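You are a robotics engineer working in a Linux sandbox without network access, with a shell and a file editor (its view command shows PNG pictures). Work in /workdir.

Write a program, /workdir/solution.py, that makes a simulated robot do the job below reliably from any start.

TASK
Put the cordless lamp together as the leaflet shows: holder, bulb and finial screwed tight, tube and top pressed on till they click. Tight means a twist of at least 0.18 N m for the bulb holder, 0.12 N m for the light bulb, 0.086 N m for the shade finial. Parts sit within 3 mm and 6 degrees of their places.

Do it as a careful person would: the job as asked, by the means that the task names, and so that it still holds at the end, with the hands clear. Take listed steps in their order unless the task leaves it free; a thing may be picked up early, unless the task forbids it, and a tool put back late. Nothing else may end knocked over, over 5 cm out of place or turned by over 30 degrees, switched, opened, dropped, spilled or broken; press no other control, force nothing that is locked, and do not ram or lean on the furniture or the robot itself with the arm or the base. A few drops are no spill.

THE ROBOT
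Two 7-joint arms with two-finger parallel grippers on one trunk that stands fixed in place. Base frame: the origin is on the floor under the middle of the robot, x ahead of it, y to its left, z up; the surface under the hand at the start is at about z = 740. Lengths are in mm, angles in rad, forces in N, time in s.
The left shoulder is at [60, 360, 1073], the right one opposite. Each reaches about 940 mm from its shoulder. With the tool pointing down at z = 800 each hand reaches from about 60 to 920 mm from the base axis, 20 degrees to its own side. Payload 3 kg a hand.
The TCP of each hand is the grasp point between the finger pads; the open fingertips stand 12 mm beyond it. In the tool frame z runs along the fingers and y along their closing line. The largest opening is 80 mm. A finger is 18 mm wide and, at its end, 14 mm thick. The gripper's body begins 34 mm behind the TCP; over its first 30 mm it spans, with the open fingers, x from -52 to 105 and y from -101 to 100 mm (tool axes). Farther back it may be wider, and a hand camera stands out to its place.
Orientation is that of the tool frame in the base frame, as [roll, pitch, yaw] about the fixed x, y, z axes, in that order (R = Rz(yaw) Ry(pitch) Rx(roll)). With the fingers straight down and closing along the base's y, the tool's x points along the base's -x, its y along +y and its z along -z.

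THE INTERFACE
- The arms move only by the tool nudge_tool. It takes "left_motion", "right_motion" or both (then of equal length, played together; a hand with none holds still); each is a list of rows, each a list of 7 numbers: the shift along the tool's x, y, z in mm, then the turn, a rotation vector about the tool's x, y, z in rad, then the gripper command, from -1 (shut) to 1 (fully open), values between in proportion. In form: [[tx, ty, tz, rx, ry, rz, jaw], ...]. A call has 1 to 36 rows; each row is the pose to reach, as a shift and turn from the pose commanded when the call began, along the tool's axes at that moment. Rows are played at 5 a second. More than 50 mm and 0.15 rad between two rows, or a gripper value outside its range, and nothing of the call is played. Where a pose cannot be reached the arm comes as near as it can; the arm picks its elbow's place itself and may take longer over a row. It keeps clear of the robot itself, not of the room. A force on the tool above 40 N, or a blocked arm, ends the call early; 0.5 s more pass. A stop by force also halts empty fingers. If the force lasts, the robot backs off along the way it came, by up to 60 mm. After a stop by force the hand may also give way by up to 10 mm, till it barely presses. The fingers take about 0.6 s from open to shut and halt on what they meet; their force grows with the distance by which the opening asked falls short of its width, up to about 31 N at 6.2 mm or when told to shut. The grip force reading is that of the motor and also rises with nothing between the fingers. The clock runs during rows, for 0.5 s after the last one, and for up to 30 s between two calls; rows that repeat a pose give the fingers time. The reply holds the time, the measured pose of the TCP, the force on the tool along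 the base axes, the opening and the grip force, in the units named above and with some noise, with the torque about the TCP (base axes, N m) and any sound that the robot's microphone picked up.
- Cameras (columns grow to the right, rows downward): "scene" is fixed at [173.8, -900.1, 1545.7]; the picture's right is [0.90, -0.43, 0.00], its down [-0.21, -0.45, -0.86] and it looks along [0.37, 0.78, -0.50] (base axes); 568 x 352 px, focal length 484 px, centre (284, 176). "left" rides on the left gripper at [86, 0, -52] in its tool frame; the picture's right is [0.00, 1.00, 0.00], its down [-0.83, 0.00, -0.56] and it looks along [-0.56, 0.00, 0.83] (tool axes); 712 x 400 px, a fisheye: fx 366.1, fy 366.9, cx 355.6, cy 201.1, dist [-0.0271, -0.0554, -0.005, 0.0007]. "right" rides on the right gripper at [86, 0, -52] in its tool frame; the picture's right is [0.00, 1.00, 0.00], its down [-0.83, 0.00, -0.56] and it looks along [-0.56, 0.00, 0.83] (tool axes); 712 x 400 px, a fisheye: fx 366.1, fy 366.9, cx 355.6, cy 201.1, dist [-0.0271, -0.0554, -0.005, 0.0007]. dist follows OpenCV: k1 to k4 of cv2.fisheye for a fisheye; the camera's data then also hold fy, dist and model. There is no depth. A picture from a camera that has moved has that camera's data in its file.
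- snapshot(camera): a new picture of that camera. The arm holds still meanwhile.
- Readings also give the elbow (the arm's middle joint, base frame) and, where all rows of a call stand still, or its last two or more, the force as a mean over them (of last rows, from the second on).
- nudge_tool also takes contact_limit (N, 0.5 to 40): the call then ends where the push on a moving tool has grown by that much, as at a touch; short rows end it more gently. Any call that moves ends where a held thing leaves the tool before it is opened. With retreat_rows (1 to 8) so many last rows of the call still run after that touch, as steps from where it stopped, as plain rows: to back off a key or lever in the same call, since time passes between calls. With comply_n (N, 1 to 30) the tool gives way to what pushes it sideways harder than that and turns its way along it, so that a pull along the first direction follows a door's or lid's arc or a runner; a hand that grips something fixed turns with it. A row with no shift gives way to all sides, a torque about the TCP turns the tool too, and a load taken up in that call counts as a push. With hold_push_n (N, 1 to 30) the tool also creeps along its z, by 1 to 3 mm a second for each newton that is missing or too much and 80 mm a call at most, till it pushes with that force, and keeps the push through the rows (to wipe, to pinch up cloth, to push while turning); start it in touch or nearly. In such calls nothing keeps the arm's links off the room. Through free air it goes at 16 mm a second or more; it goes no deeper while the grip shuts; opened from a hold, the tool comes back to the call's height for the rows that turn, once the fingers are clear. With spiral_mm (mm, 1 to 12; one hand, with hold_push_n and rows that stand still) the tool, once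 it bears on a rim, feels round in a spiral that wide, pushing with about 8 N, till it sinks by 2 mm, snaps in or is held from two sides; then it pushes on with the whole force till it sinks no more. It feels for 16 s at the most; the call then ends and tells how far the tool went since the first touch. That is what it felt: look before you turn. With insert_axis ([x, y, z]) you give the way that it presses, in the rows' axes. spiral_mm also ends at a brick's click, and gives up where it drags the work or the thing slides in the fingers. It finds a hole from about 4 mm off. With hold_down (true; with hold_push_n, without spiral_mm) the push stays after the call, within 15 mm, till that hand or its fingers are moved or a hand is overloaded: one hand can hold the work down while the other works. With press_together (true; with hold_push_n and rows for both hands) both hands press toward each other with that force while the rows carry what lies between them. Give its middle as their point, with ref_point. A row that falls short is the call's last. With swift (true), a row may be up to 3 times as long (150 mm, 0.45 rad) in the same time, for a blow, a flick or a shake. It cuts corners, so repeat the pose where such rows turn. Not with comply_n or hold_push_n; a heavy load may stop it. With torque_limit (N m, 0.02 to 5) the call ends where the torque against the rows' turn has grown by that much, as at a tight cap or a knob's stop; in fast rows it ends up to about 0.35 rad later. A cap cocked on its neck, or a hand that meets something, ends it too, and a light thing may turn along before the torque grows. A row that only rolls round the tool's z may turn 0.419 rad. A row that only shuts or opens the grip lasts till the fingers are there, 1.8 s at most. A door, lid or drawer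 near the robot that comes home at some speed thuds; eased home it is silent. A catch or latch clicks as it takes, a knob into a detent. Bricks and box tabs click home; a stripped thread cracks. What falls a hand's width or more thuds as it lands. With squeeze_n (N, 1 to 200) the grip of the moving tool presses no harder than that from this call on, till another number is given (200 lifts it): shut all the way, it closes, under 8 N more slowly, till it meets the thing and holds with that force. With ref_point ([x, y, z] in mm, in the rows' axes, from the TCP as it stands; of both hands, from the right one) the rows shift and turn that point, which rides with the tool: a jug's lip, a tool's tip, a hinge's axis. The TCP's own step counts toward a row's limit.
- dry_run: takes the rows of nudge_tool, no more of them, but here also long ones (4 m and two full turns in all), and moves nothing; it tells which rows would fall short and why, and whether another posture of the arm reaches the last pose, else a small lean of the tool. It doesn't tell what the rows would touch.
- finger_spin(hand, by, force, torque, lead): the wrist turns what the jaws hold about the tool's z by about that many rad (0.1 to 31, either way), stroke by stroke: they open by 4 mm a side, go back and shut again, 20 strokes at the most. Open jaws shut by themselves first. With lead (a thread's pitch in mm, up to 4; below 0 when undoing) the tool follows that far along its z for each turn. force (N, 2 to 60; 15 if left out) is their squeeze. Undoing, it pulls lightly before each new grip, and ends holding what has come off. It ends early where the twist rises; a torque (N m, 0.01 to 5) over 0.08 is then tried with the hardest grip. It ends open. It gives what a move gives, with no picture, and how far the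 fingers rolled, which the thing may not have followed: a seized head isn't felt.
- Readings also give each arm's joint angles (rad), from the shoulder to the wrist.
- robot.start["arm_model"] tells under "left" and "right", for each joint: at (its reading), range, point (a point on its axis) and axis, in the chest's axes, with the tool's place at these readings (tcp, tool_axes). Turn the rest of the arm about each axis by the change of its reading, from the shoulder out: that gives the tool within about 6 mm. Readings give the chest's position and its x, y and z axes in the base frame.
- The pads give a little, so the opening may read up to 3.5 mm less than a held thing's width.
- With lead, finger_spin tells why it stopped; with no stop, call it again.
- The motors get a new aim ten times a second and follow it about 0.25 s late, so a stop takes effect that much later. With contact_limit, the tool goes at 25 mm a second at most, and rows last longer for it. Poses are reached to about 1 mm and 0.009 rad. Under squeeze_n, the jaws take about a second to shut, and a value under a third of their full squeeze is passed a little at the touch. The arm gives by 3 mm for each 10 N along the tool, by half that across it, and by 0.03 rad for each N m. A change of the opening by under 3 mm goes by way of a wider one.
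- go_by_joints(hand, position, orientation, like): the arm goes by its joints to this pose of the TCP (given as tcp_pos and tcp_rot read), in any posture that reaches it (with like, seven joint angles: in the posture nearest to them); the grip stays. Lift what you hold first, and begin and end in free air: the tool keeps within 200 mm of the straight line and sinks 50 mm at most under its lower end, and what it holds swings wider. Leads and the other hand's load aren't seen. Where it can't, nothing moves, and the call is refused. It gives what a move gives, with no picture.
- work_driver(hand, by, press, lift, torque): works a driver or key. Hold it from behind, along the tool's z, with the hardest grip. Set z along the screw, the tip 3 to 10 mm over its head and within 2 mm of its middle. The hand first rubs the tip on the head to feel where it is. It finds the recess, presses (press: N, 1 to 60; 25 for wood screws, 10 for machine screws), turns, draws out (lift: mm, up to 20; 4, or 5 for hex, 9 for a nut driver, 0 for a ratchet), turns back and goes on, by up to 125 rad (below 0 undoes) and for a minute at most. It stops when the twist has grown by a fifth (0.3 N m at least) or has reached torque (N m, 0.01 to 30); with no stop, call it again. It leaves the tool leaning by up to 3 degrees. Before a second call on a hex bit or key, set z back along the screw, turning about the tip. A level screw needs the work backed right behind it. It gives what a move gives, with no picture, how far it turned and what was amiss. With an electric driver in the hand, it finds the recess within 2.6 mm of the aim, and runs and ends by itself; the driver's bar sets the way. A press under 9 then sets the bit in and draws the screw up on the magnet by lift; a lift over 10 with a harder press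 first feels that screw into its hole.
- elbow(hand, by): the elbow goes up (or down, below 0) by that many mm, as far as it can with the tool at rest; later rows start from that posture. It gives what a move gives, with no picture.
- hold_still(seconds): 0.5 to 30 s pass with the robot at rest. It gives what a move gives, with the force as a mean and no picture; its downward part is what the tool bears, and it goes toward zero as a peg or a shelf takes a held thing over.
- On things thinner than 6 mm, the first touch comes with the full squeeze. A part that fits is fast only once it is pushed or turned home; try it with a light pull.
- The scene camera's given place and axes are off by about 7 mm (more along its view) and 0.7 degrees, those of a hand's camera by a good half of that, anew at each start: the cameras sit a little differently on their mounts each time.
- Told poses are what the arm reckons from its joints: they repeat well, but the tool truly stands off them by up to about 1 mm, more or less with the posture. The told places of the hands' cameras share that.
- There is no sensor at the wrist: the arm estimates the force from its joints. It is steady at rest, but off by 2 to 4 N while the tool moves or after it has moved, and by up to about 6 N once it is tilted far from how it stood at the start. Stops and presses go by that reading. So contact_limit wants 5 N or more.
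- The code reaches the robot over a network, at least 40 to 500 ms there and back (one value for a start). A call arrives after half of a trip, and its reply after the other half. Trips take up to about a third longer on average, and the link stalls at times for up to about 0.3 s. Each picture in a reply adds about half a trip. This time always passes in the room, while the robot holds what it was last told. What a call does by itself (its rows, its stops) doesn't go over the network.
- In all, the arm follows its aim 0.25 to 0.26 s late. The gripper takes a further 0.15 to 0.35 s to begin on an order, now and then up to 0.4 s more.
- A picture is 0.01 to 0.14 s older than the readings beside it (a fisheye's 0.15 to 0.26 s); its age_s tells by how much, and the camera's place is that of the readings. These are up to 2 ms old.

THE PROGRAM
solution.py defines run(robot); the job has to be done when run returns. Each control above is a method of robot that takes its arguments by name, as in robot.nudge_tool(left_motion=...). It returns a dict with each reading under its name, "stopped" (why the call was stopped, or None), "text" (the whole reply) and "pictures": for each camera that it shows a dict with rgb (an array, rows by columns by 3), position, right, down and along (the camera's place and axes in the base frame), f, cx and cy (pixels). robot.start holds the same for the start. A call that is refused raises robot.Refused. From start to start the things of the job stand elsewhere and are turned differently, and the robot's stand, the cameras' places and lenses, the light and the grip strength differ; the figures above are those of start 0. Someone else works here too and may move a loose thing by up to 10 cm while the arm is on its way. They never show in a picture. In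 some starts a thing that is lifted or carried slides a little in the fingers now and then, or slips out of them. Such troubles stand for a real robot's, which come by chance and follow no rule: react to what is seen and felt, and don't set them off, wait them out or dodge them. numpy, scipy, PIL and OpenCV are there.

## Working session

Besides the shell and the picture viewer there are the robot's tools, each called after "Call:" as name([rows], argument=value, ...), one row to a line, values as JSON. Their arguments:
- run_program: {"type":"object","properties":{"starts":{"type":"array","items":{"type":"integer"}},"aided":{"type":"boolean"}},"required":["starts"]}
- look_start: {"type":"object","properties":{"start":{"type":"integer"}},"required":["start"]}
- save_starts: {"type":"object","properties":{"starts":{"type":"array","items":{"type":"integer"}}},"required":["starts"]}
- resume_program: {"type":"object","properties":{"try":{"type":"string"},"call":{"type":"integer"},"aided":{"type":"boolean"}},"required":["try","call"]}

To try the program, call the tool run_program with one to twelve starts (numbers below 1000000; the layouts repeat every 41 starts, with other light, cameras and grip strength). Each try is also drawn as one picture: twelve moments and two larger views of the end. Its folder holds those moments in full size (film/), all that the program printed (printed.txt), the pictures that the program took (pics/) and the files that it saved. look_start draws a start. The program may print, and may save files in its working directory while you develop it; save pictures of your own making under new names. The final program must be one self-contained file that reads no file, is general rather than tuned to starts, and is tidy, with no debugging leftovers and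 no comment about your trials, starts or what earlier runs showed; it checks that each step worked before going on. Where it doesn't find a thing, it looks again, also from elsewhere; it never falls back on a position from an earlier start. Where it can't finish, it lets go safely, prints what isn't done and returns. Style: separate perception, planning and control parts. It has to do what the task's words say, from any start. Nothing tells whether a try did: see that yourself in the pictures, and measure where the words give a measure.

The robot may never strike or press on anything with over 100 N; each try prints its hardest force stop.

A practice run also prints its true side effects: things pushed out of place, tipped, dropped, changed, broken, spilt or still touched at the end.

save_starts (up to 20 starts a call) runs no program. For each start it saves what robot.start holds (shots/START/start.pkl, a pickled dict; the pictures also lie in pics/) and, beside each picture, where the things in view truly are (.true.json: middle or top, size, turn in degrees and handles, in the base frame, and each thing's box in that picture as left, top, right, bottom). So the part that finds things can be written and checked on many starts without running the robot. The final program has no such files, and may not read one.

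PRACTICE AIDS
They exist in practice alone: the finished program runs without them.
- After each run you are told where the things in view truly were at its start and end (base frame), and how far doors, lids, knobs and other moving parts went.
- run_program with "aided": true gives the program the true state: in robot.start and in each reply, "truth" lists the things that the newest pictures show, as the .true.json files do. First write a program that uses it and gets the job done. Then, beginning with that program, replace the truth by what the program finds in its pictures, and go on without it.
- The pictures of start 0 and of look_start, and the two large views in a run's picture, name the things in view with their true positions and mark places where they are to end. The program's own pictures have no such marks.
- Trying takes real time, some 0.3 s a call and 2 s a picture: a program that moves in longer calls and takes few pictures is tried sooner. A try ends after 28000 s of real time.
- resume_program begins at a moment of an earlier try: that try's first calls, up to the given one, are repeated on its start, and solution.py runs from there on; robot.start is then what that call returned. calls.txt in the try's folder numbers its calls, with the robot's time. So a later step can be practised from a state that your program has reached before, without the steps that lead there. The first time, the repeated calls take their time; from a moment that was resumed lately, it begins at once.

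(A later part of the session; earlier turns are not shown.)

Call:
run_program(starts=[0,1,2,3,4,5,6,7,8,9], aided=true)

```text
start 0: the program ran to its end; ended at 160 s after 127 calls; force stops 0; side effects: none; picture: runs/011_start0/film.png
truly, at the start (base frame, mm): seat disc middle [826.0, 554.0, 747.0], turned 2.0 degrees; pear vase middle [881.0, 281.0, 769.0], turned -6.0 degrees; spacer ring middle [567.0, 293.0, 745.0], turned -135.0 degrees; round bead middle [572.0, 374.0, 757.0], turned -81.0 degrees; gallery dish middle [785.0, 387.0, 747.0], turned -75.0 degrees; lamp shade middle [874.0, -197.0, 794.0], turned 177.0 degrees; bulb holder middle [642.0, 273.0, 756.0], turned 41.0 degrees; light bulb middle [624.0, 101.0, 770.0], turned 5.0 degrees; opal tube middle [787.0, 290.0, 785.0], turned 117.0 degrees; studded top middle [760.0, -33.0, 762.0], turned 162.0 degrees; shade finial middle [540.0, -30.0, 754.0], turned -128.0 degrees; lamp foot middle [778.0, 150.0, 816.0], turned -90.0 degrees
truly, at the end (base frame, mm): seat disc middle [826.0, 554.0, 747.0], turned 2.0 degrees; pear vase middle [881.0, 281.0, 769.0], turned -6.0 degrees; spacer ring middle [567.0, 294.0, 745.0], turned -135.0 degrees; round bead middle [572.0, 374.0, 757.0], turned -81.0 degrees; gallery dish middle [785.0, 387.0, 747.0], turned -75.0 degrees; lamp shade middle [874.0, -197.0, 794.0], turned 177.0 degrees; bulb holder middle [643.0, 273.0, 756.0], turned 40.0 degrees; light bulb middle [625.0, 101.0, 770.0], turned 5.0 degrees; opal tube middle [787.0, 290.0, 785.0], turned 117.0 degrees; studded top middle [760.0, -32.0, 762.0], turned 158.0 degrees; shade finial middle [562.0, -80.0, 752.0], turned 85.0 degrees; espresso spoon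 middle [657.0, -437.0, 755.0], turned -90.0 degrees; espresso spoon middle [693.0, -437.0, 755.0], turned -90.0 degrees
 much as was asked; the commanded pose now lies on the row's line, as far along as the tool got"]
[130.0] right grip 80 {} -> [760.2 -32.7 755.2] F [0.0, 1.1, 1.8] T [-0.28, -0.04, 0.05] w 79.5 0.0 None []
[132.0] right go [760.2 -32.7 960. ] {} -> [759.5 -32.5 960.4] F [0.7, 1.5, 1.2] T [-0.2, 0.04, -0.05] w 79.5 0.1 None []
   TRUTH studded top [760.0, -32.0, 762.0] [740.0, 784.0] yaw 158.0 tilt 0
[135.8] right go [ 400. -360. 1050.] {} -> [ 399.9 -359.6 1049.3] F [1.1, 1.3, 0.5] T [-0.22, 0.1, 0.07] w 79.5 0.1 None []
[138.2] left go [642. 273. 960.] {} -> [642.  272.2 959.3] F [-1.5, 0.6, -1.7] T [0.03, -0.03, 0.09] w 79.9 0.0 None []
   TRUTH bulb holder [642.0, 273.0, 756.0] [740.0, 772.0] yaw 41.0 tilt 0
[140.0] left go [642. 273. 802.] {} -> [641.8 272.4 802. ] F [0.7, 0.9, -0.6] T [-0.1, 0.11, 0.05] w 79.9 0.2 None []
   TRUTH bulb holder [642.0, 273.0, 756.0] [740.0, 772.0] yaw 41.0 tilt 0
[141.7] left go [642. 273. 766.] {} -> [641.8 273.1 766.2] F [-1.1, 0.2, -2.1] T [-0.06, -0.07, 0.09] w 79.9 0.0 None []
[143.3] left grip None {} -> [641.9 273.4 766.1] F [-0.9, -0.3, -1.8] T [-0.06, 0.0, 0.13] w 27.0 30.8 None []
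   TRUTH bulb holder [642.0, 273.0, 756.0] [740.0, 772.0] yaw 41.0 tilt 0
[145.6] left go [642. 273. 990.] {} -> [641.7 273.  989.9] F [-1.0, 0.3, -1.8] T [-0.07, -0.06, 0.08] w 27.0 30.8 None []
   TRUTH bulb holder [642.0, 273.0, 980.0] [964.0, 996.0] yaw 41.0 tilt 0
[147.8] left go [520. 108. 990.] {} -> [520.2 108.1 990. ] F [-0.2, -0.5, -2.0] T [0.01, 0.06, 0.1] w 27.0 30.5 None []
   TRUTH bulb holder [520.0, 108.0, 980.0] [964.0, 996.0] yaw 64.0 tilt 0
[150.0] left go [642. 273. 990.] {} -> [642.4 273.8 990.1] F [-1.0, 0.8, -1.1] T [-0.1, 0.01, 0.06] w 27.0 31.2 None []
[152.1] left go [642. 273. 786.] {} -> [641.5 273.3 785.5] F [-0.7, 0.5, -2.0] T [-0.17, 0.04, 0.07] w 27.0 31.0 None []
   TRUTH bulb holder [642.0, 273.0, 775.0] [759.0, 791.0] yaw 41.0 tilt 0
[154.1] left go [642. 273. 765.] {'contact_limit': 6} -> [642.4 272.5 766.2] F [-1.9, -1.1, 1.5] T [-0.01, -0.11, 0.14] w 27.0 30.5 None []
[155.7] left grip 80 {} -> [642.5 272.7 764.8] F [-0.9, -0.6, -1.3] T [-0.04, 0.0, 0.08] w 79.5 0.1 None []
[157.6] left go [642.16 272.8  960.  ] {} -> [642.2 272.5 959.8] F [-1.9, -0.6, -1.1] T [0.12, -0.06, 0.08] w 79.5 0.0 None []
   TRUTH bulb holder [643.0, 273.0, 756.0] [740.0, 772.0] yaw 40.0 tilt 0
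[160.0] left go [ 400.  360. 1050.] {} -> [ 400.3  359.4 1050.1] F [-0.6, 0.7, -0.8] T [-0.09, 0.03, -0.05] w 79.5 0.1 None []

start 1: the program ran to its end; ended at 177 s after 133 calls; force stops 1, the hardest at 40 N; side effects: none; picture: runs/011_start1/film.png
truly, at the start (base frame, mm): seat disc middle [810.0, 87.0, 747.0], turned 111.0 degrees; pear vase middle [706.0, 149.0, 769.0], turned -6.0 degrees; spacer ring middle [865.0, 279.0, 745.0], turned -87.0 degrees; round bead middle [650.0, -62.0, 757.0], turned 141.0 degrees; gallery dish middle [561.0, -48.0, 747.0], turned 105.0 degrees; lamp shade middle [870.0, -355.0, 794.0], turned -70.0 degrees; bulb holder middle [684.0, 262.0, 756.0], turned 153.0 degrees; light bulb middle [572.0, -185.0, 770.0], turned -95.0 degrees; opal tube middle [838.0, -177.0, 785.0], turned 16.0 degrees; studded top middle [696.0, -321.0, 762.0], turned 52.0 degrees; shade finial middle [590.0, -422.0, 754.0], turned -145.0 degrees; lamp foot middle [778.0, -50.0, 816.0], turned -90.0 degrees
truly, at the end (base frame, mm): seat disc middle [810.0, 87.0, 747.0], turned 111.0 degrees; pear vase middle [705.0, 148.0, 769.0], turned -6.0 degrees; spacer ring middle [865.0, 279.0, 745.0], turned -87.0 degrees; round bead middle [650.0, -62.0, 757.0], turned 141.0 degrees; gallery dish middle [562.0, -48.0, 747.0], turned 102.0 degrees; lamp shade middle [870.0, -355.0, 794.0], turned -70.0 degrees; bulb holder middle [684.0, 262.0, 756.0], turned 153.0 degrees; light bulb middle [571.0, -185.0, 770.0], turned -96.0 degrees; opal tube middle [838.0, -177.0, 785.0], turned 16.0 degrees; studded top middle [696.0, -321.0, 762.0], turned 52.0 degrees; shade finial middle [590.0, -422.0, 754.0], turned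 -145.0 degrees
798.0] yaw -6.0 tilt 0
[149.7] left go [ 400.  360. 1050.] {} -> [ 400.   360.3 1049. ] F [-0.6, -2.2, 0.6] T [0.18, -0.15, 0.03] w 79.8 0.0 None []
[152.2] right go [ 696. -321.  960.] {} -> [ 696.3 -320.7  959.3] F [-0.5, 0.1, 0.8] T [0.2, -0.19, 0.06] w 79.8 0.0 None []
   TRUTH studded top [696.0, -321.0, 762.0] [740.0, 784.0] yaw 52.0 tilt 0
[154.2] right go [ 696. -321.  814.] {} -> [ 695.7 -320.8  814.1] F [0.6, -0.7, 1.2] T [0.2, 0.05, 0.08] w 79.8 0.1 None []
   TRUTH studded top [696.0, -321.0, 762.0] [740.0, 784.0] yaw 52.0 tilt 0
[156.4] right go [ 696. -321.  755.] {} -> [ 696.5 -320.1  755.5] F [0.2, -0.1, 0.2] T [0.16, -0.1, 0.07] w 79.8 0.0 None []
[158.8] right grip None {} -> [ 696.4 -320.2  755.4] F [0.4, 0.3, -0.2] T [0.1, -0.03, 0.07] w 50.5 31.5 None []
   TRUTH studded top [696.0, -321.0, 762.0] [740.0, 784.0] yaw 53.0 tilt 0
[161.3] right go [ 696. -321.  990.] {} -> [ 696.5 -320.9  990.6] F [-0.4, 0.1, -0.9] T [0.06, -0.19, 0.02] w 50.5 31.1 None []
   TRUTH studded top [696.0, -321.0, 997.0] [974.0, 1019.0] yaw 53.0 tilt 0
[163.9] right go [ 520. -108.  990.] {} -> [ 520.3 -107.3  989.8] F [0.8, -1.0, -0.4] T [0.31, -0.13, 0.08] w 50.5 31.0 None []
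   TRUTH studded top [520.0, -108.0, 996.0] [974.0, 1019.0] yaw 75.0 tilt 0
[166.5] right go [ 696. -321.  990.] {} -> [ 696.2 -322.1  989.1] F [0.1, 0.4, -0.4] T [0.1, -0.18, 0.07] w 50.5 30.5 None []
[168.7] right go [ 696. -321.  775.] {} -> [ 695.5 -320.9  774.9] F [0.8, -0.5, 0.8] T [0.16, 0.05, 0.16] w 50.5 30.6 None []
   TRUTH studded top [695.0, -321.0, 782.0] [759.0, 804.0] yaw 52.0 tilt 0
[171.0] right go [ 696. -321.  754.] {'contact_limit': 6} -> [ 696.  -321.1  755.6] F [-0.6, 1.4, 2.3] T [-0.02, -0.17, 0.12] w 50.5 31.2 stopped in row 6 (right hand): the force on the tool changed by as much as was asked; the commanded pose now lies on the row's line, as far along as the tool got ["stopped in row 6 (right hand): the force on the tool changed by as much as was asked; the commanded pose now lies on the row's line, as far along as the tool got"]
[172.3] right grip 80 {} -> [ 696.  -321.1  755.6] F [-0.7, 0.8, 2.2] T [0.02, -0.19, 0.09] w 79.4 0.1 None []
[174.4] right go [ 696.  -321.1  960. ] {} -> [ 695.8 -320.8  960.1] F [-1.0, 0.0, 0.5] T [0.22, -0.11, 0.1] w 79.4 0.0 None []
   TRUTH studded top [696.0, -321.0, 762.0] [740.0, 784.0] yaw 52.0 tilt 0
[177.4] right go [ 400. -360. 1050.] {} -> [ 399.9 -360.4 1049.5] F [0.1, 0.4, 1.5] T [0.13, -0.1, 0.13] w 79.4 0.1 None []

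start 2: the program ran to its end; ended at 197 s after 133 calls; force stops 0; side effects: none; picture: runs/011_start2/film.png
truly, at the start (base frame, mm): seat disc middle [627.0, 353.0, 747.0], turned -85.0 degrees; pear vase middle [789.0, 346.0, 769.0], turned 48.0 degrees; spacer ring middle [675.0, 435.0, 745.0], turned -113.0 degrees; round bead middle [722.0, 516.0, 757.0], turned -32.0 degrees; gallery dish middle [643.0, 219.0, 747.0], turned -146.0 degrees; lamp shade middle [723.0, -234.0, 794.0], turned -98.0 degrees; bulb holder middle [514.0, 410.0, 756.0], turned -6.0 degrees; light bulb middle [615.0, -67.0, 770.0], turned 111.0 degrees; opal tube middle [736.0, -19.0, 785.0], turned 99.0 degrees; studded top middle [835.0, 14.0, 762.0], turned -97.0 degrees; shade finial middle [582.0, 41.0, 754.0], turned 59.0 degrees; espresso spoon middle [607.0, -487.0, 755.0], turned -90.0 degrees; espresso spoon middle [643.0, -487.0, 755.0], turned -90.0 degrees; espresso cup middle [710.0, -506.0, 768.0], turned -90.0 degrees; espresso cup middle [710.0, -400.0, 768.0], turned -90.0 degrees; sugar pot middle [793.0, -517.0, 762.0], turned -90.0 degrees
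truly, at the end (base frame, mm): seat disc middle [627.0, 353.0, 747.0], turned -85.0 degrees; pear vase middle [789.0, 346.0, 769.0], turned 44.0 degrees; spacer ring middle [675.0, 435.0, 745.0], turned -109.0 degrees; round bead middle [722.0, 517.0, 757.0], turned -35.0 degrees; gallery dish middle [643.0, 219.0, 747.0], turned -146.0 degrees; lamp shade middle [722.0, -233.0, 794.0], turned -98.0 degrees; bulb holder middle [514.0, 410.0, 756.0], turned -6.0 degrees; light bulb middle [615.0, -66.0, 770.0], turned 110.0 degrees; opal tube middle [736.0, -19.0, 785.0], turned 99.0 degrees; studded top middle [835.0, 14.0, 762.0], turned -97.0 degrees; shade finial middle [582.0, 41.0, 754.0], turned 59.0 degrees; espresso spoon middle [607.0, -487.0, 755.0], turned -90.0 degrees; espresso spoon middle [643.0, -487.0, 755.0], turned -90.0 degrees; espresso cup middle [710.0, -400.0, 768.0], turned -90.0 degrees; espresso cup middle [710.0, -506.0, 768.0], turned -90.0 degrees
H spacer ring [675.0, 435.0, 745.0] [740.0, 751.0] yaw -109.0 tilt 0
[168.4] left go [ 400.  360. 1050.] {} -> [ 399.6  360.1 1049.3] F [0.6, -0.7, -0.8] T [0.01, 0.06, 0.0] w 80.1 0.0 None []
[171.5] right go [615. -67. 960.] {} -> [615.1 -67.2 958.8] F [-0.1, -1.3, -1.2] T [0.23, 0.0, -0.04] w 79.8 0.2 None []
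   TRUTH light bulb [615.0, -67.0, 770.0] [740.0, 801.0] yaw 111.0 tilt 0
[173.8] right go [615. -67. 831.] {} -> [615.  -67.7 830.7] F [0.5, -0.2, 1.1] T [0.06, 0.1, -0.08] w 79.8 0.2 None []
   TRUTH light bulb [615.0, -67.0, 770.0] [740.0, 801.0] yaw 111.0 tilt 0
[176.0] right go [615. -67. 782.] {} -> [614.7 -67.6 781.3] F [-0.1, -0.7, -1.3] T [0.1, 0.0, -0.01] w 79.8 0.0 None []
[178.2] right grip None {} -> [614.8 -67.6 781.5] F [0.2, -0.5, -1.1] T [0.05, -0.03, 0.03] w 33.2 44.2 None []
   TRUTH light bulb [615.0, -67.0, 771.0] [740.0, 801.0] yaw 111.0 tilt 0
[180.9] right go [615. -67. 990.] {} -> [615.1 -66.8 990.4] F [-1.2, -0.6, -0.6] T [0.11, -0.13, -0.17] w 33.2 44.1 None []
   TRUTH light bulb [615.0, -66.0, 979.0] [949.0, 1010.0] yaw 111.0 tilt 0
[183.1] right go [ 520. -108.  990.] {} -> [ 519.8 -107.5  990. ] F [-0.4, 0.1, -1.1] T [0.17, 0.02, 0.03] w 33.2 43.7 None []
   TRUTH light bulb [520.0, -107.0, 979.0] [948.0, 1010.0] yaw 133.0 tilt 0
[185.4] right go [615. -67. 990.] {} -> [615.  -66.9 989.9] F [-0.2, 0.1, -0.8] T [0.16, -0.11, -0.09] w 33.2 43.3 None []
[187.4] right go [615. -67. 802.] {} -> [614.5 -68.1 801.5] F [0.8, -0.2, -1.1] T [0.06, 0.16, 0.0] w 33.2 43.8 None []
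   TRUTH light bulb [615.0, -67.0, 791.0] [760.0, 821.0] yaw 110.0 tilt 0
[190.0] right go [615. -67. 781.] {'contact_limit': 6} -> [615.4 -67.1 781.4] F [0.1, -1.6, -0.4] T [0.27, 0.05, -0.04] w 33.2 44.0 stopped in row 6 (right hand): the force on the tool changed by as much as was asked; the commanded pose now lies on the row's line, as far along as the tool got ["stopped in row 6 (right hand): the force on the tool changed by as much as was asked; the commanded pose now lies on the row's line, as far along as the tool got"]
[191.6] right grip 80 {} -> [615.4 -67.  781.3] F [0.4, -1.7, -0.7] T [0.31, 0.16, -0.08] w 80.1 0.2 None []
[193.5] right go [615.4 -67.1 960. ] {} -> [614.9 -66.9 960. ] F [-0.6, -0.1, -1.6] T [0.09, -0.05, 0.09] w 80.1 0.0 None []
   TRUTH light bulb [615.0, -66.0, 770.0] [740.0, 801.0] yaw 110.0 tilt 0
[197.0] right go [ 400. -360. 1050.] {} -> [ 399.3 -360.1 1050.5] F [1.0, 0.0, -2.1] T [0.05, 0.14, -0.01] w 80.1 0.0 None []

start 3: the program ran to its end; ended at 156 s after 133 calls; force stops 0; side effects: none; picture: runs/011_start3/film.png
truly, at the start (base frame, mm): seat disc middle [465.0, 275.0, 747.0], turned 16.0 degrees; pear vase middle [637.0, 320.0, 769.0], turned -27.0 degrees; spacer ring middle [778.0, 178.0, 745.0], turned 70.0 degrees; round bead middle [740.0, 300.0, 757.0], turned 121.0 degrees; gallery dish middle [650.0, 196.0, 747.0], turned 178.0 degrees; lamp shade middle [750.0, -327.0, 794.0], turned -167.0 degrees; bulb holder middle [547.0, 8.0, 756.0], turned 79.0 degrees; light bulb middle [583.0, -241.0, 770.0], turned -2.0 degrees; opal tube middle [480.0, 58.0, 785.0], turned 35.0 degrees; studded top middle [441.0, -355.0, 762.0], turned 10.0 degrees; shade finial middle [720.0, -181.0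, 754.0], turned -123.0 degrees; lamp foot middle [678.0, 0.0, 816.0], turned -90.0 degrees; espresso cup middle [660.0, -500.0, 768.0], turned -90.0 degrees
truly, at the end (base frame, mm): seat disc middle [464.0, 275.0, 747.0], turned 16.0 degrees; pear vase middle [636.0, 321.0, 769.0], turned -28.0 degrees; spacer ring middle [778.0, 178.0, 745.0], turned 70.0 degrees; round bead middle [740.0, 300.0, 757.0], turned 121.0 degrees; gallery dish middle [650.0, 196.0, 747.0], turned 178.0 degrees; lamp shade middle [750.0, -327.0, 794.0], turned -166.0 degrees; bulb holder middle [547.0, 8.0, 756.0], turned 79.0 degrees; light bulb middle [582.0, -240.0, 770.0], turned -1.0 degrees; opal tube middle [481.0, 58.0, 785.0], turned 35.0 degrees; studded top middle [441.0, -354.0, 762.0], turned 10.0 degrees; shade finial middle [720.0, -181.0, 754.0], turned -123.0 degrees; espresso spoon middle [557.0, -587.0, 755.0], turned -90.0 degrees; espresso cup middle [660.0, -500.0, 768.0], turned -90.0 degrees; espresso spoon middle [593.0, -587.0, 755.0], turned -90.0 degrees
0.0, 784.0] yaw 10.0 tilt 0
[132.1] right go [ 400. -360. 1050.] {} -> [ 400.5 -360.  1050.3] F [-0.4, -0.1, 0.5] T [0.2, 0.03, -0.12] w 80.1 0.1 None []
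[134.9] right go [ 583. -241.  960.] {} -> [ 582.5 -240.9  959.7] F [-0.1, -1.3, 1.2] T [0.3, 0.15, -0.09] w 80.1 0.1 None []
   TRUTH light bulb [583.0, -241.0, 770.0] [740.0, 801.0] yaw -2.0 tilt 0
[137.4] right go [ 583. -241.  831.] {} -> [ 583.5 -240.3  831.2] F [-1.2, 0.3, 0.2] T [0.16, -0.03, -0.08] w 80.1 0.1 None []
   TRUTH light bulb [583.0, -241.0, 770.0] [740.0, 801.0] yaw -2.0 tilt 0
[139.2] right go [ 583. -241.  782.] {} -> [ 583.  -240.6  781.7] F [0.1, -0.5, 1.1] T [0.01, 0.13, -0.02] w 80.1 0.0 None []
[140.7] right grip None {} -> [ 583.  -240.6  781.8] F [0.5, -0.3, 1.0] T [-0.01, 0.23, 0.0] w 33.3 37.3 None []
   TRUTH light bulb [583.0, -240.0, 770.0] [740.0, 801.0] yaw -2.0 tilt 0
[142.9] right go [ 583. -241.  990.] {} -> [ 583.1 -241.4  989.7] F [0.3, -0.8, 0.2] T [0.1, 0.02, -0.17] w 33.3 37.3 None []
   TRUTH light bulb [583.0, -241.0, 978.0] [948.0, 1009.0] yaw -2.0 tilt 0
[144.7] right go [ 520. -108.  990.] {} -> [ 519.5 -107.6  989.3] F [-0.4, -0.9, 1.5] T [0.37, -0.02, 0.12] w 33.3 37.3 None []
   TRUTH light bulb [519.0, -107.0, 978.0] [948.0, 1009.0] yaw 21.0 tilt 0
[146.5] right go [ 583. -241.  990.] {} -> [ 583.4 -241.5  989.8] F [-1.3, 0.6, 1.5] T [-0.02, 0.0, 0.01] w 33.3 36.9 None []
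[148.3] right go [ 583. -241.  802.] {} -> [ 582.8 -240.6  802. ] F [-0.3, -1.6, 0.8] T [0.33, 0.07, -0.13] w 33.3 37.2 None []
   TRUTH light bulb [582.0, -240.0, 791.0] [760.0, 821.0] yaw -1.0 tilt 0
[150.4] right go [ 583. -241.  781.] {'contact_limit': 6} -> [ 582.8 -240.2  782. ] F [0.4, 0.5, 1.9] T [-0.03, 0.1, 0.11] w 33.3 37.1 stopped in row 6 (right hand): the force on the tool changed by as much as was asked; the commanded pose now lies on the row's line, as far along as the tool got ["stopped in row 6 (right hand): the force on the tool changed by as much as was asked; the commanded pose now lies on the row's line, as far along as the tool got"]
[151.8] right grip 80 {} -> [ 582.8 -240.3  782. ] F [0.2, 0.3, 1.2] T [-0.04, 0.11, 0.08] w 79.7 0.1 None []
[153.6] right go [ 582.8 -240.2  960. ] {} -> [ 583.2 -240.4  959.8] F [0.0, -1.4, 0.7] T [0.3, 0.11, 0.06] w 79.7 0.0 None []
   TRUTH light bulb [582.0, -240.0, 770.0] [740.0, 801.0] yaw -1.0 tilt 0
[155.8] right go [ 400. -360. 1050.] {} -> [ 399.8 -359.6 1049.8] F [-1.7, -0.5, 2.3] T [0.15, 0.02, 0.04] w 79.7 0.0 None []

start 4: the program ran to its end; ended at 142 s after 115 calls; force stops 1, the hardest at 40 N; side effects: none; picture: runs/011_start4/film.png
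truly, at the start (base frame, mm): seat disc middle [755.0, 177.0, 747.0], turned 7.0 degrees; pear vase middle [603.0, 91.0, 769.0], turned 14.0 degrees; spacer ring middle [480.0, 145.0, 745.0], turned -149.0 degrees; round bead middle [734.0, -167.0, 757.0], turned -53.0 degrees; gallery dish middle [714.0, 277.0, 747.0], turned -47.0 degrees; lamp shade middle [738.0, -325.0, 794.0], turned -90.0 degrees; bulb holder middle [609.0, 191.0, 756.0], turned -153.0 degrees; light bulb middle [713.0, 95.0, 770.0], turned -160.0 degrees; opal tube middle [456.0, -8.0, 785.0], turned -111.0 degrees; studded top middle [651.0, -175.0, 762.0], turned -10.0 degrees; shade finial middle [616.0, -352.0, 754.0], turned 107.0 degrees; lamp foot middle [678.0, -50.0, 816.0], turned -90.0 degrees; espresso cup middle [660.0, -550.0, 768.0], turned -90.0 degrees
truly, at the end (base frame, mm): seat disc middle [755.0, 177.0, 747.0], turned 7.0 degrees; pear vase middle [603.0, 91.0, 769.0], turned 14.0 degrees; spacer ring middle [481.0, 144.0, 745.0], turned -148.0 degrees; round bead middle [734.0, -167.0, 757.0], turned -53.0 degrees; gallery dish middle [714.0, 277.0, 747.0], turned -47.0 degrees; lamp shade middle [738.0, -325.0, 794.0], turned -90.0 degrees; bulb holder middle [609.0, 191.0, 756.0], turned -153.0 degrees; light bulb middle [713.0, 95.0, 770.0], turned -160.0 degrees; opal tube middle [390.0, -79.0, 785.0], turned -106.0 degrees; studded top middle [651.0, -175.0, 762.0], turned -10.0 degrees; shade finial middle [616.0, -352.0, 754.0], turned 107.0 degrees; espresso cup middle [660.0, -550.0, 768.0], turned -90.0 degrees; espresso spoon middle [557.0, -637.0, 755.0], turned -90.0 degrees; espresso spoon middle [593.0, -637.0, 755.0], turned -90.0 degrees
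ed by as much as was asked; the commanded pose now lies on the row's line, as far along as the tool got"]
[112.4] right grip 50 {} -> [ 738.4 -324.5  849.7] F [-0.1, 2.4, 0.1] T [-0.22, -0.13, 0.12] w 50.3 0.1 None []
[113.8] right go [ 738.4 -324.5  960. ] {} -> [ 738.3 -324.6  960.5] F [-1.2, -0.6, 0.1] T [-0.22, -0.2, -0.01] w 50.3 0.0 None []
   TRUTH lamp shade [738.0, -325.0, 794.0] [740.0, 848.0] yaw -90.0 tilt 0
[116.7] right go [ 400. -360. 1050.] {} -> [ 400.  -360.  1050.3] F [0.6, 0.5, -1.2] T [-0.02, -0.04, 0.08] w 50.3 0.0 None []
[119.3] left go [603.  91. 960.] {} -> [603.1  90.8 959.4] F [0.5, 0.1, 1.5] T [0.03, 0.09, -0.08] w 79.9 0.1 None []
   TRUTH pear vase [603.0, 91.0, 769.0] [740.0, 798.0] yaw 14.0 tilt 0
[121.2] left go [603.  91. 828.] {} -> [603.4  91.2 827.4] F [0.6, -2.7, 0.1] T [0.17, 0.04, -0.13] w 79.9 0.0 None []
   TRUTH pear vase [603.0, 91.0, 769.0] [740.0, 798.0] yaw 14.0 tilt 0
[123.3] left go [603.  91. 764.] {} -> [603.   90.9 764.4] F [0.2, -1.7, 1.0] T [0.01, 0.13, -0.09] w 79.9 0.1 None []
[125.3] left grip None {} -> [603.   91.  764.4] F [0.3, -1.4, 0.7] T [-0.01, 0.19, -0.12] w 54.9 34.7 None []
   TRUTH pear vase [603.0, 91.0, 769.0] [740.0, 798.0] yaw 14.0 tilt 0
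[127.7] left go [603.  91. 990.] {} -> [602.9  90.  989.3] F [-1.0, -1.1, -1.8] T [0.14, 0.06, 0.01] w 54.9 35.6 None []
   TRUTH pear vase [603.0, 90.0, 994.0] [965.0, 1023.0] yaw 14.0 tilt 0
[129.7] left go [520. 108. 990.] {} -> [519.7 108.6 990.2] F [-1.0, -1.9, -1.4] T [0.19, -0.08, -0.07] w 54.9 34.8 None []
   TRUTH pear vase [520.0, 108.0, 995.0] [966.0, 1024.0] yaw 37.0 tilt 0
[131.6] left go [603.  91. 990.] {} -> [603.1  91.1 989.5] F [-1.1, -1.2, -1.6] T [0.01, 0.03, 0.02] w 54.9 35.3 None []
[133.6] left go [603.  91. 784.] {} -> [602.2  90.3 784.3] F [2.0, -2.5, -0.3] T [0.14, 0.27, -0.12] w 54.9 35.0 None []
   TRUTH pear vase [602.0, 91.0, 789.0] [760.0, 818.0] yaw 14.0 tilt 0
[135.7] left go [603.  91. 763.] {'contact_limit': 6} -> [603.3  91.4 764.5] F [0.5, -0.4, 1.9] T [0.06, 0.22, 0.0] w 54.9 35.1 None []
[137.1] left grip 80 {} -> [603.3  91.3 763.6] F [1.7, -0.2, 0.4] T [0.02, 0.26, -0.02] w 79.9 0.0 None []
[139.0] left go [603.12  91.16 960.  ] {} -> [603.1  90.7 959.8] F [2.1, -1.4, -0.8] T [0.04, 0.44, -0.04] w 79.9 0.1 None []
   TRUTH pear vase [603.0, 91.0, 769.0] [740.0, 798.0] yaw 14.0 tilt 0
[141.9] left go [ 400.  360. 1050.] {} -> [ 400.1  360.5 1048.3] F [-0.4, -1.4, -0.3] T [0.06, 0.04, -0.09] w 79.9 0.0 None []

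start 5: the program ran to its end; ended at 223 s after 133 calls; force stops 0; side effects: none; picture: runs/011_start5/film.png
truly, at the start (base frame, mm): seat disc middle [630.0, 221.0, 747.0], turned 140.0 degrees; pear vase middle [628.0, 388.0, 769.0], turned -13.0 degrees; spacer ring middle [681.0, 454.0, 745.0], turned 86.0 degrees; round bead middle [798.0, 318.0, 757.0], turned 89.0 degrees; gallery dish middle [524.0, 482.0, 747.0], turned 48.0 degrees; lamp shade middle [713.0, -181.0, 794.0], turned -82.0 degrees; bulb holder middle [845.0, 396.0, 756.0], turned 49.0 degrees; light bulb middle [544.0, 148.0, 770.0], turned 6.0 degrees; opal tube middle [456.0, -136.0, 785.0], turned -120.0 degrees; studded top middle [760.0, -34.0, 762.0], turned 6.0 degrees; shade finial middle [484.0, -49.0, 754.0], turned 122.0 degrees
truly, at the end (base frame, mm): seat disc middle [630.0, 221.0, 747.0], turned 140.0 degrees; pear vase middle [629.0, 388.0, 769.0], turned -13.0 degrees; spacer ring middle [681.0, 454.0, 745.0], turned 86.0 degrees; round bead middle [799.0, 319.0, 757.0], turned 88.0 degrees; gallery dish middle [525.0, 482.0, 747.0], turned 48.0 degrees; lamp shade middle [713.0, -182.0, 794.0], turned -83.0 degrees; bulb holder middle [845.0, 396.0, 756.0], turned 49.0 degrees; light bulb middle [545.0, 148.0, 770.0], turned 7.0 degrees; opal tube middle [456.0, -136.0, 785.0], turned -120.0 degrees; studded top middle [760.0, -34.0, 762.0], turned 6.0 degrees; shade finial middle [484.0, -49.0, 754.0], turned 122.0 degrees; espresso spoon middle [607.0, -487.0, 755.0], turned -90.0 degrees; espresso spoon middle [643.0, -487.0, 755.0], turned -90.0 degrees; espresso cup middle [710.0, -400.0, 768.0], turned -90.0 degrees; espresso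 cup middle [710.0, -506.0, 768.0], turned -90.0 degrees
's line, as far along as the tool got"]
[185.4] left grip 80 {} -> [544.7 148.3 781.8] F [0.2, -0.2, 1.5] T [0.03, -0.11, 0.22] w 79.6 0.1 None []
[188.0] left go [544.6 148.4 960. ] {} -> [544.1 147.8 960. ] F [0.3, 1.7, -0.8] T [-0.18, -0.28, 0.11] w 79.6 0.0 None []
   TRUTH light bulb [545.0, 148.0, 770.0] [740.0, 801.0] yaw 7.0 tilt 0
[191.3] left go [ 400.  360. 1050.] {} -> [ 400.2  359.1 1050.1] F [-1.3, 1.1, -0.4] T [-0.14, -0.21, 0.08] w 79.6 0.0 None []
[193.8] right go [ 456. -136.  960.] {} -> [ 455.7 -135.5  959.4] F [0.6, -0.5, 0.5] T [0.06, 0.0, 0.2] w 80.0 0.0 None []
   TRUTH opal tube [456.0, -136.0, 785.0] [740.0, 830.0] yaw -120.0 tilt 0
[196.3] right go [ 456. -136.  860.] {} -> [ 456.1 -136.4  859.9] F [0.3, -0.5, 1.3] T [0.06, 0.1, 0.03] w 80.0 0.1 None []
   TRUTH opal tube [456.0, -136.0, 785.0] [740.0, 830.0] yaw -120.0 tilt 0
[198.8] right go [ 456. -136.  815.] {} -> [ 456.2 -136.2  814.9] F [-0.2, 0.5, 1.2] T [-0.05, -0.1, 0.08] w 80.0 0.0 None []
[201.6] right grip None {} -> [ 456.1 -136.1  815. ] F [-0.2, 0.7, 1.1] T [-0.03, -0.08, 0.11] w 49.2 37.9 None []
   TRUTH opal tube [456.0, -137.0, 785.0] [740.0, 830.0] yaw -120.0 tilt 0
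[204.7] right go [ 456. -136. 1040.] {} -> [ 455.2 -136.1 1040.2] F [-0.5, -1.6, -0.5] T [0.17, -0.22, 0.0] w 49.2 38.0 None []
   TRUTH opal tube [455.0, -136.0, 1010.0] [965.0, 1055.0] yaw -120.0 tilt 0
[207.3] right go [ 520. -108. 1040.] {} -> [ 519.9 -108.  1039.2] F [-0.5, -1.9, 1.0] T [0.14, -0.19, 0.06] w 49.2 38.0 None []
   TRUTH opal tube [520.0, -108.0, 1010.0] [965.0, 1055.0] yaw -97.0 tilt 0
[210.1] right go [ 456. -136. 1040.] {} -> [ 455.9 -136.2 1039.9] F [0.9, -0.5, -0.5] T [0.14, 0.07, 0.05] w 49.2 38.2 None []
[212.6] right go [ 456. -136.  835.] {} -> [ 455.3 -136.1  835.1] F [0.8, 0.0, -0.6] T [0.07, 0.06, 0.11] w 49.2 37.9 None []
   TRUTH opal tube [455.0, -136.0, 805.0] [760.0, 850.0] yaw -120.0 tilt 0
[215.4] right go [ 456. -136.  814.] {'contact_limit': 6} -> [ 456.4 -135.6  814.9] F [0.9, -2.7, 4.6] T [0.31, 0.01, 0.03] w 49.2 38.0 None []
[217.2] right grip 80 {} -> [ 456.4 -135.8  814.1] F [0.5, -1.3, 1.1] T [0.15, 0.02, 0.02] w 80.0 0.1 None []
[219.2] right go [ 456. -136.  960.] {} -> [ 456.2 -136.7  960.6] F [-0.2, -0.2, 1.2] T [0.02, -0.09, 0.04] w 80.0 0.1 None []
   TRUTH opal tube [456.0, -136.0, 785.0] [740.0, 830.0] yaw -120.0 tilt 0
[222.6] right go [ 400. -360. 1050.] {} -> [ 400.1 -360.1 1049.8] F [0.3, -1.1, 0.4] T [0.13, 0.07, 0.04] w 80.0 0.0 None []

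start 6: the program ran to its end; ended at 185 s after 133 calls; force stops 0; side effects: none; picture: runs/011_start6/film.png
truly, at the start (base frame, mm): seat disc middle [695.0, 210.0, 747.0], turned 36.0 degrees; pear vase middle [793.0, 353.0, 769.0], turned -86.0 degrees; spacer ring middle [518.0, 424.0, 745.0], turned -83.0 degrees; round bead middle [710.0, 501.0, 757.0], turned 121.0 degrees; gallery dish middle [494.0, -36.0, 747.0], turned 20.0 degrees; lamp shade middle [738.0, -225.0, 794.0], turned -90.0 degrees; bulb holder middle [527.0, 257.0, 756.0], turned 99.0 degrees; light bulb middle [546.0, -143.0, 770.0], turned 97.0 degrees; opal tube middle [568.0, -362.0, 785.0], turned 73.0 degrees; studded top middle [535.0, -215.0, 762.0], turned 77.0 degrees; shade finial middle [721.0, -104.0, 754.0], turned -15.0 degrees; lamp foot middle [678.0, 50.0, 816.0], turned -90.0 degrees; espresso cup middle [660.0, -450.0, 768.0], turned -90.0 degrees; leaflet middle [937.0, 50.0, 873.0], turned -90.0 degrees; sugar pot lid middle [743.0, -482.0, 753.0], turned -90.0 degrees
truly, at the end (base frame, mm): seat disc middle [695.0, 210.0, 747.0], turned 36.0 degrees; pear vase middle [793.0, 353.0, 769.0], turned -86.0 degrees; spacer ring middle [519.0, 424.0, 745.0], turned -83.0 degrees; round bead middle [710.0, 501.0, 757.0], turned 121.0 degrees; gallery dish middle [495.0, -36.0, 747.0], turned 20.0 degrees; lamp shade middle [738.0, -225.0, 794.0], turned -90.0 degrees; bulb holder middle [526.0, 257.0, 756.0], turned 99.0 degrees; light bulb middle [546.0, -143.0, 770.0], turned 97.0 degrees; opal tube middle [568.0, -362.0, 785.0], turned 73.0 degrees; studded top middle [535.0, -215.0, 762.0], turned 77.0 degrees; shade finial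 middle [721.0, -104.0, 754.0], turned -15.0 degrees; espresso spoon middle [557.0, -537.0, 755.0], turned -90.0 degrees; espresso spoon middle [593.0, -537.0, 755.0], turned -90.0 degrees; espresso cup middle [660.0, -450.0, 768.0], turned -90.0 degrees; espresso cup middle [660.0, -556.0, 768.0], turned -90.0 degrees
 asked; the commanded pose now lies on the row's line, as far along as the tool got"]
[152.9] left grip 80 {} -> [518.8 424.4 753.7] F [-0.2, 1.2, 0.1] T [-0.06, 0.12, 0.14] w 79.5 0.1 None []
[155.0] left go [518.9 424.4 960. ] {} -> [518.8 424.1 960.5] F [-0.2, 0.3, -0.5] T [0.1, 0.05, -0.1] w 79.5 0.1 None []
   TRUTH spacer ring [519.0, 424.0, 745.0] [740.0, 751.0] yaw -83.0 tilt 0
[157.4] left go [ 400.  360. 1050.] {} -> [ 400.4  359.3 1049.7] F [0.7, 1.9, -0.6] T [-0.12, 0.15, 0.04] w 79.5 0.0 None []
[160.3] right go [494. -36. 960.] {} -> [493.3 -35.6 959.6] F [0.4, 0.6, 0.7] T [-0.32, -0.23, 0.12] w 80.0 0.0 None []
   TRUTH gallery dish [494.0, -36.0, 747.0] [740.0, 754.0] yaw 20.0 tilt 0
[162.7] right go [494. -36. 784.] {} -> [494.9 -35.6 783.9] F [0.6, 0.3, 0.2] T [-0.09, -0.26, 0.13] w 80.0 0.0 None []
   TRUTH gallery dish [494.0, -36.0, 747.0] [740.0, 754.0] yaw 20.0 tilt 0
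[164.5] right go [494. -36. 754.] {} -> [493.8 -35.5 754.1] F [0.2, 0.4, 0.0] T [-0.16, -0.05, 0.17] w 80.0 0.1 None []
[166.8] right grip None {} -> [493.8 -35.7 754. ] F [0.2, 0.6, 0.0] T [-0.15, -0.09, 0.21] w 58.4 27.4 None []
   TRUTH gallery dish [494.0, -36.0, 747.0] [740.0, 754.0] yaw 20.0 tilt 0
[169.4] right go [494. -36. 990.] {} -> [494.  -36.4 990. ] F [1.0, 0.9, -1.1] T [-0.43, -0.08, 0.18] w 58.4 27.2 None []
   TRUTH gallery dish [494.0, -36.0, 983.0] [976.0, 990.0] yaw 20.0 tilt 0
[171.6] right go [ 520. -108.  990.] {} -> [ 520.  -107.6  989.6] F [1.1, 1.6, -0.9] T [-0.22, 0.07, 0.06] w 58.4 27.4 None []
   TRUTH gallery dish [520.0, -108.0, 983.0] [975.0, 990.0] yaw 43.0 tilt 1
[173.7] right go [494. -36. 990.] {} -> [493.8 -36.  990.4] F [1.0, 1.6, -1.0] T [-0.27, -0.03, 0.06] w 58.4 26.8 None []
[175.9] right go [494. -36. 774.] {} -> [494.2 -36.3 773.7] F [0.8, 0.5, -1.5] T [-0.13, 0.0, 0.03] w 58.4 26.7 None []
   TRUTH gallery dish [494.0, -36.0, 767.0] [760.0, 774.0] yaw 20.0 tilt 0
[178.2] right go [494. -36. 753.] {'contact_limit': 6} -> [495.  -35.9 753.9] F [0.1, 0.8, 1.8] T [-0.3, -0.1, 0.15] w 58.4 27.5 None []
[179.6] right grip 80 {} -> [494.6 -36.3 752.8] F [0.4, 0.9, -0.4] T [-0.31, -0.11, 0.12] w 80.0 0.1 None []
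[181.8] right go [494.4  -35.96 960.  ] {} -> [493.9 -36.  960. ] F [0.9, 0.8, -0.9] T [-0.18, 0.01, -0.03] w 80.0 0.1 None []
   TRUTH gallery dish [495.0, -36.0, 747.0] [740.0, 754.0] yaw 20.0 tilt 0
[184.9] right go [ 400. -360. 1050.] {} -> [ 399.4 -359.6 1049.1] F [2.4, 0.6, -0.6] T [-0.26, 0.12, 0.0] w 80.0 0.1 None []

start 7: the program ran to its end; ended at 168 s after 113 calls; force stops 0; side effects: none; picture: runs/011_start7/film.png
truly, at the start (base frame, mm): seat disc middle [740.0, 396.0, 747.0], turned -154.0 degrees; pear vase middle [591.0, 127.0, 769.0], turned 162.0 degrees; spacer ring middle [785.0, 149.0, 745.0], turned 76.0 degrees; round bead middle [609.0, 237.0, 757.0], turned -127.0 degrees; gallery dish middle [505.0, -65.0, 747.0], turned 64.0 degrees; lamp shade middle [676.0, -248.0, 794.0], turned -88.0 degrees; bulb holder middle [497.0, 343.0, 756.0], turned -144.0 degrees; light bulb middle [443.0, -234.0, 770.0], turned -72.0 degrees; opal tube middle [675.0, -387.0, 785.0], turned -154.0 degrees; studded top middle [493.0, -156.0, 762.0], turned 166.0 degrees; shade finial middle [758.0, -109.0, 754.0], turned 1.0 degrees; lamp foot middle [678.0, 0.0, 816.0], turned -90.0 degrees; leaflet middle [923.0, 54.0, 873.0], turned -88.0 degrees; espresso cup middle [660.0, -500.0, 768.0], turned -90.0 degrees
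truly, at the end (base frame, mm): seat disc middle [740.0, 396.0, 747.0], turned -154.0 degrees; pear vase middle [591.0, 127.0, 769.0], turned 162.0 degrees; spacer ring middle [785.0, 149.0, 745.0], turned 76.0 degrees; round bead middle [609.0, 237.0, 757.0], turned -127.0 degrees; gallery dish middle [505.0, -65.0, 747.0], turned 64.0 degrees; lamp shade middle [677.0, -248.0, 794.0], turned -88.0 degrees; bulb holder middle [497.0, 343.0, 756.0], turned -145.0 degrees; light bulb middle [445.0, -233.0, 770.0], turned -72.0 degrees; opal tube middle [675.0, -387.0, 785.0], turned -154.0 degrees; studded top middle [493.0, -156.0, 762.0], turned 166.0 degrees; shade finial middle [758.0, -109.0, 754.0], turned 1.0 degrees; espresso spoon middle [557.0, -587.0, 755.0], turned -90.0 degrees; espresso cup middle [660.0, -500.0, 768.0], turned -90.0 degrees; espresso spoon middle [593.0, -587.0, 755.0], turned -90.0 degrees
] left go [ 400.  360. 1050.] {} -> [ 400.   360.1 1050.5] F [-0.2, -0.2, -0.2] T [-0.09, 0.05, 0.09] w 80.0 0.1 None []
[141.2] right go [ 443. -234.  960.] {} -> [ 443.1 -233.9  959.5] F [-1.8, -0.5, -0.4] T [0.21, -0.22, -0.13] w 80.0 0.1 None []
   TRUTH light bulb [443.0, -234.0, 770.0] [740.0, 801.0] yaw -72.0 tilt 0
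[143.7] right go [ 443. -234.  831.] {} -> [ 443.2 -234.6  830.9] F [-2.2, -0.2, -1.3] T [0.04, -0.1, -0.01] w 80.0 0.3 None []
   TRUTH light bulb [443.0, -234.0, 770.0] [740.0, 801.0] yaw -72.0 tilt 0
[146.1] right go [ 443. -234.  782.] {} -> [ 442.7 -233.8  781.5] F [-3.0, -1.0, -0.1] T [0.13, -0.2, 0.0] w 80.0 0.2 None []
[148.8] right grip None {} -> [ 442.6 -233.8  781.5] F [-2.8, -0.5, 0.2] T [0.04, -0.18, -0.01] w 33.0 32.0 None []
   TRUTH light bulb [443.0, -234.0, 771.0] [740.0, 801.0] yaw -72.0 tilt 0
[151.6] right go [ 443. -234.  990.] {} -> [ 442.6 -234.8  990.3] F [-2.4, -3.1, -1.8] T [0.41, -0.27, 0.07] w 32.8 32.2 None []
   TRUTH light bulb [443.0, -235.0, 979.0] [949.0, 1010.0] yaw -72.0 tilt 0
[154.1] right go [ 520. -108.  990.] {} -> [ 519.9 -107.5  990.1] F [-1.7, -2.7, -0.2] T [0.39, -0.24, -0.14] w 33.0 32.2 None []
   TRUTH light bulb [520.0, -108.0, 979.0] [949.0, 1010.0] yaw -49.0 tilt 1
[156.7] right go [ 443. -234.  990.] {} -> [ 442.7 -234.3  989.6] F [-2.9, -0.8, 0.0] T [0.17, -0.23, 0.05] w 32.8 31.7 None []
[158.7] right go [ 443. -234.  802.] {} -> [ 442.8 -234.2  802.6] F [-2.4, -0.4, 0.0] T [-0.03, -0.17, -0.15] w 33.0 31.7 None []
   TRUTH light bulb [444.0, -234.0, 791.0] [761.0, 822.0] yaw -72.0 tilt 0
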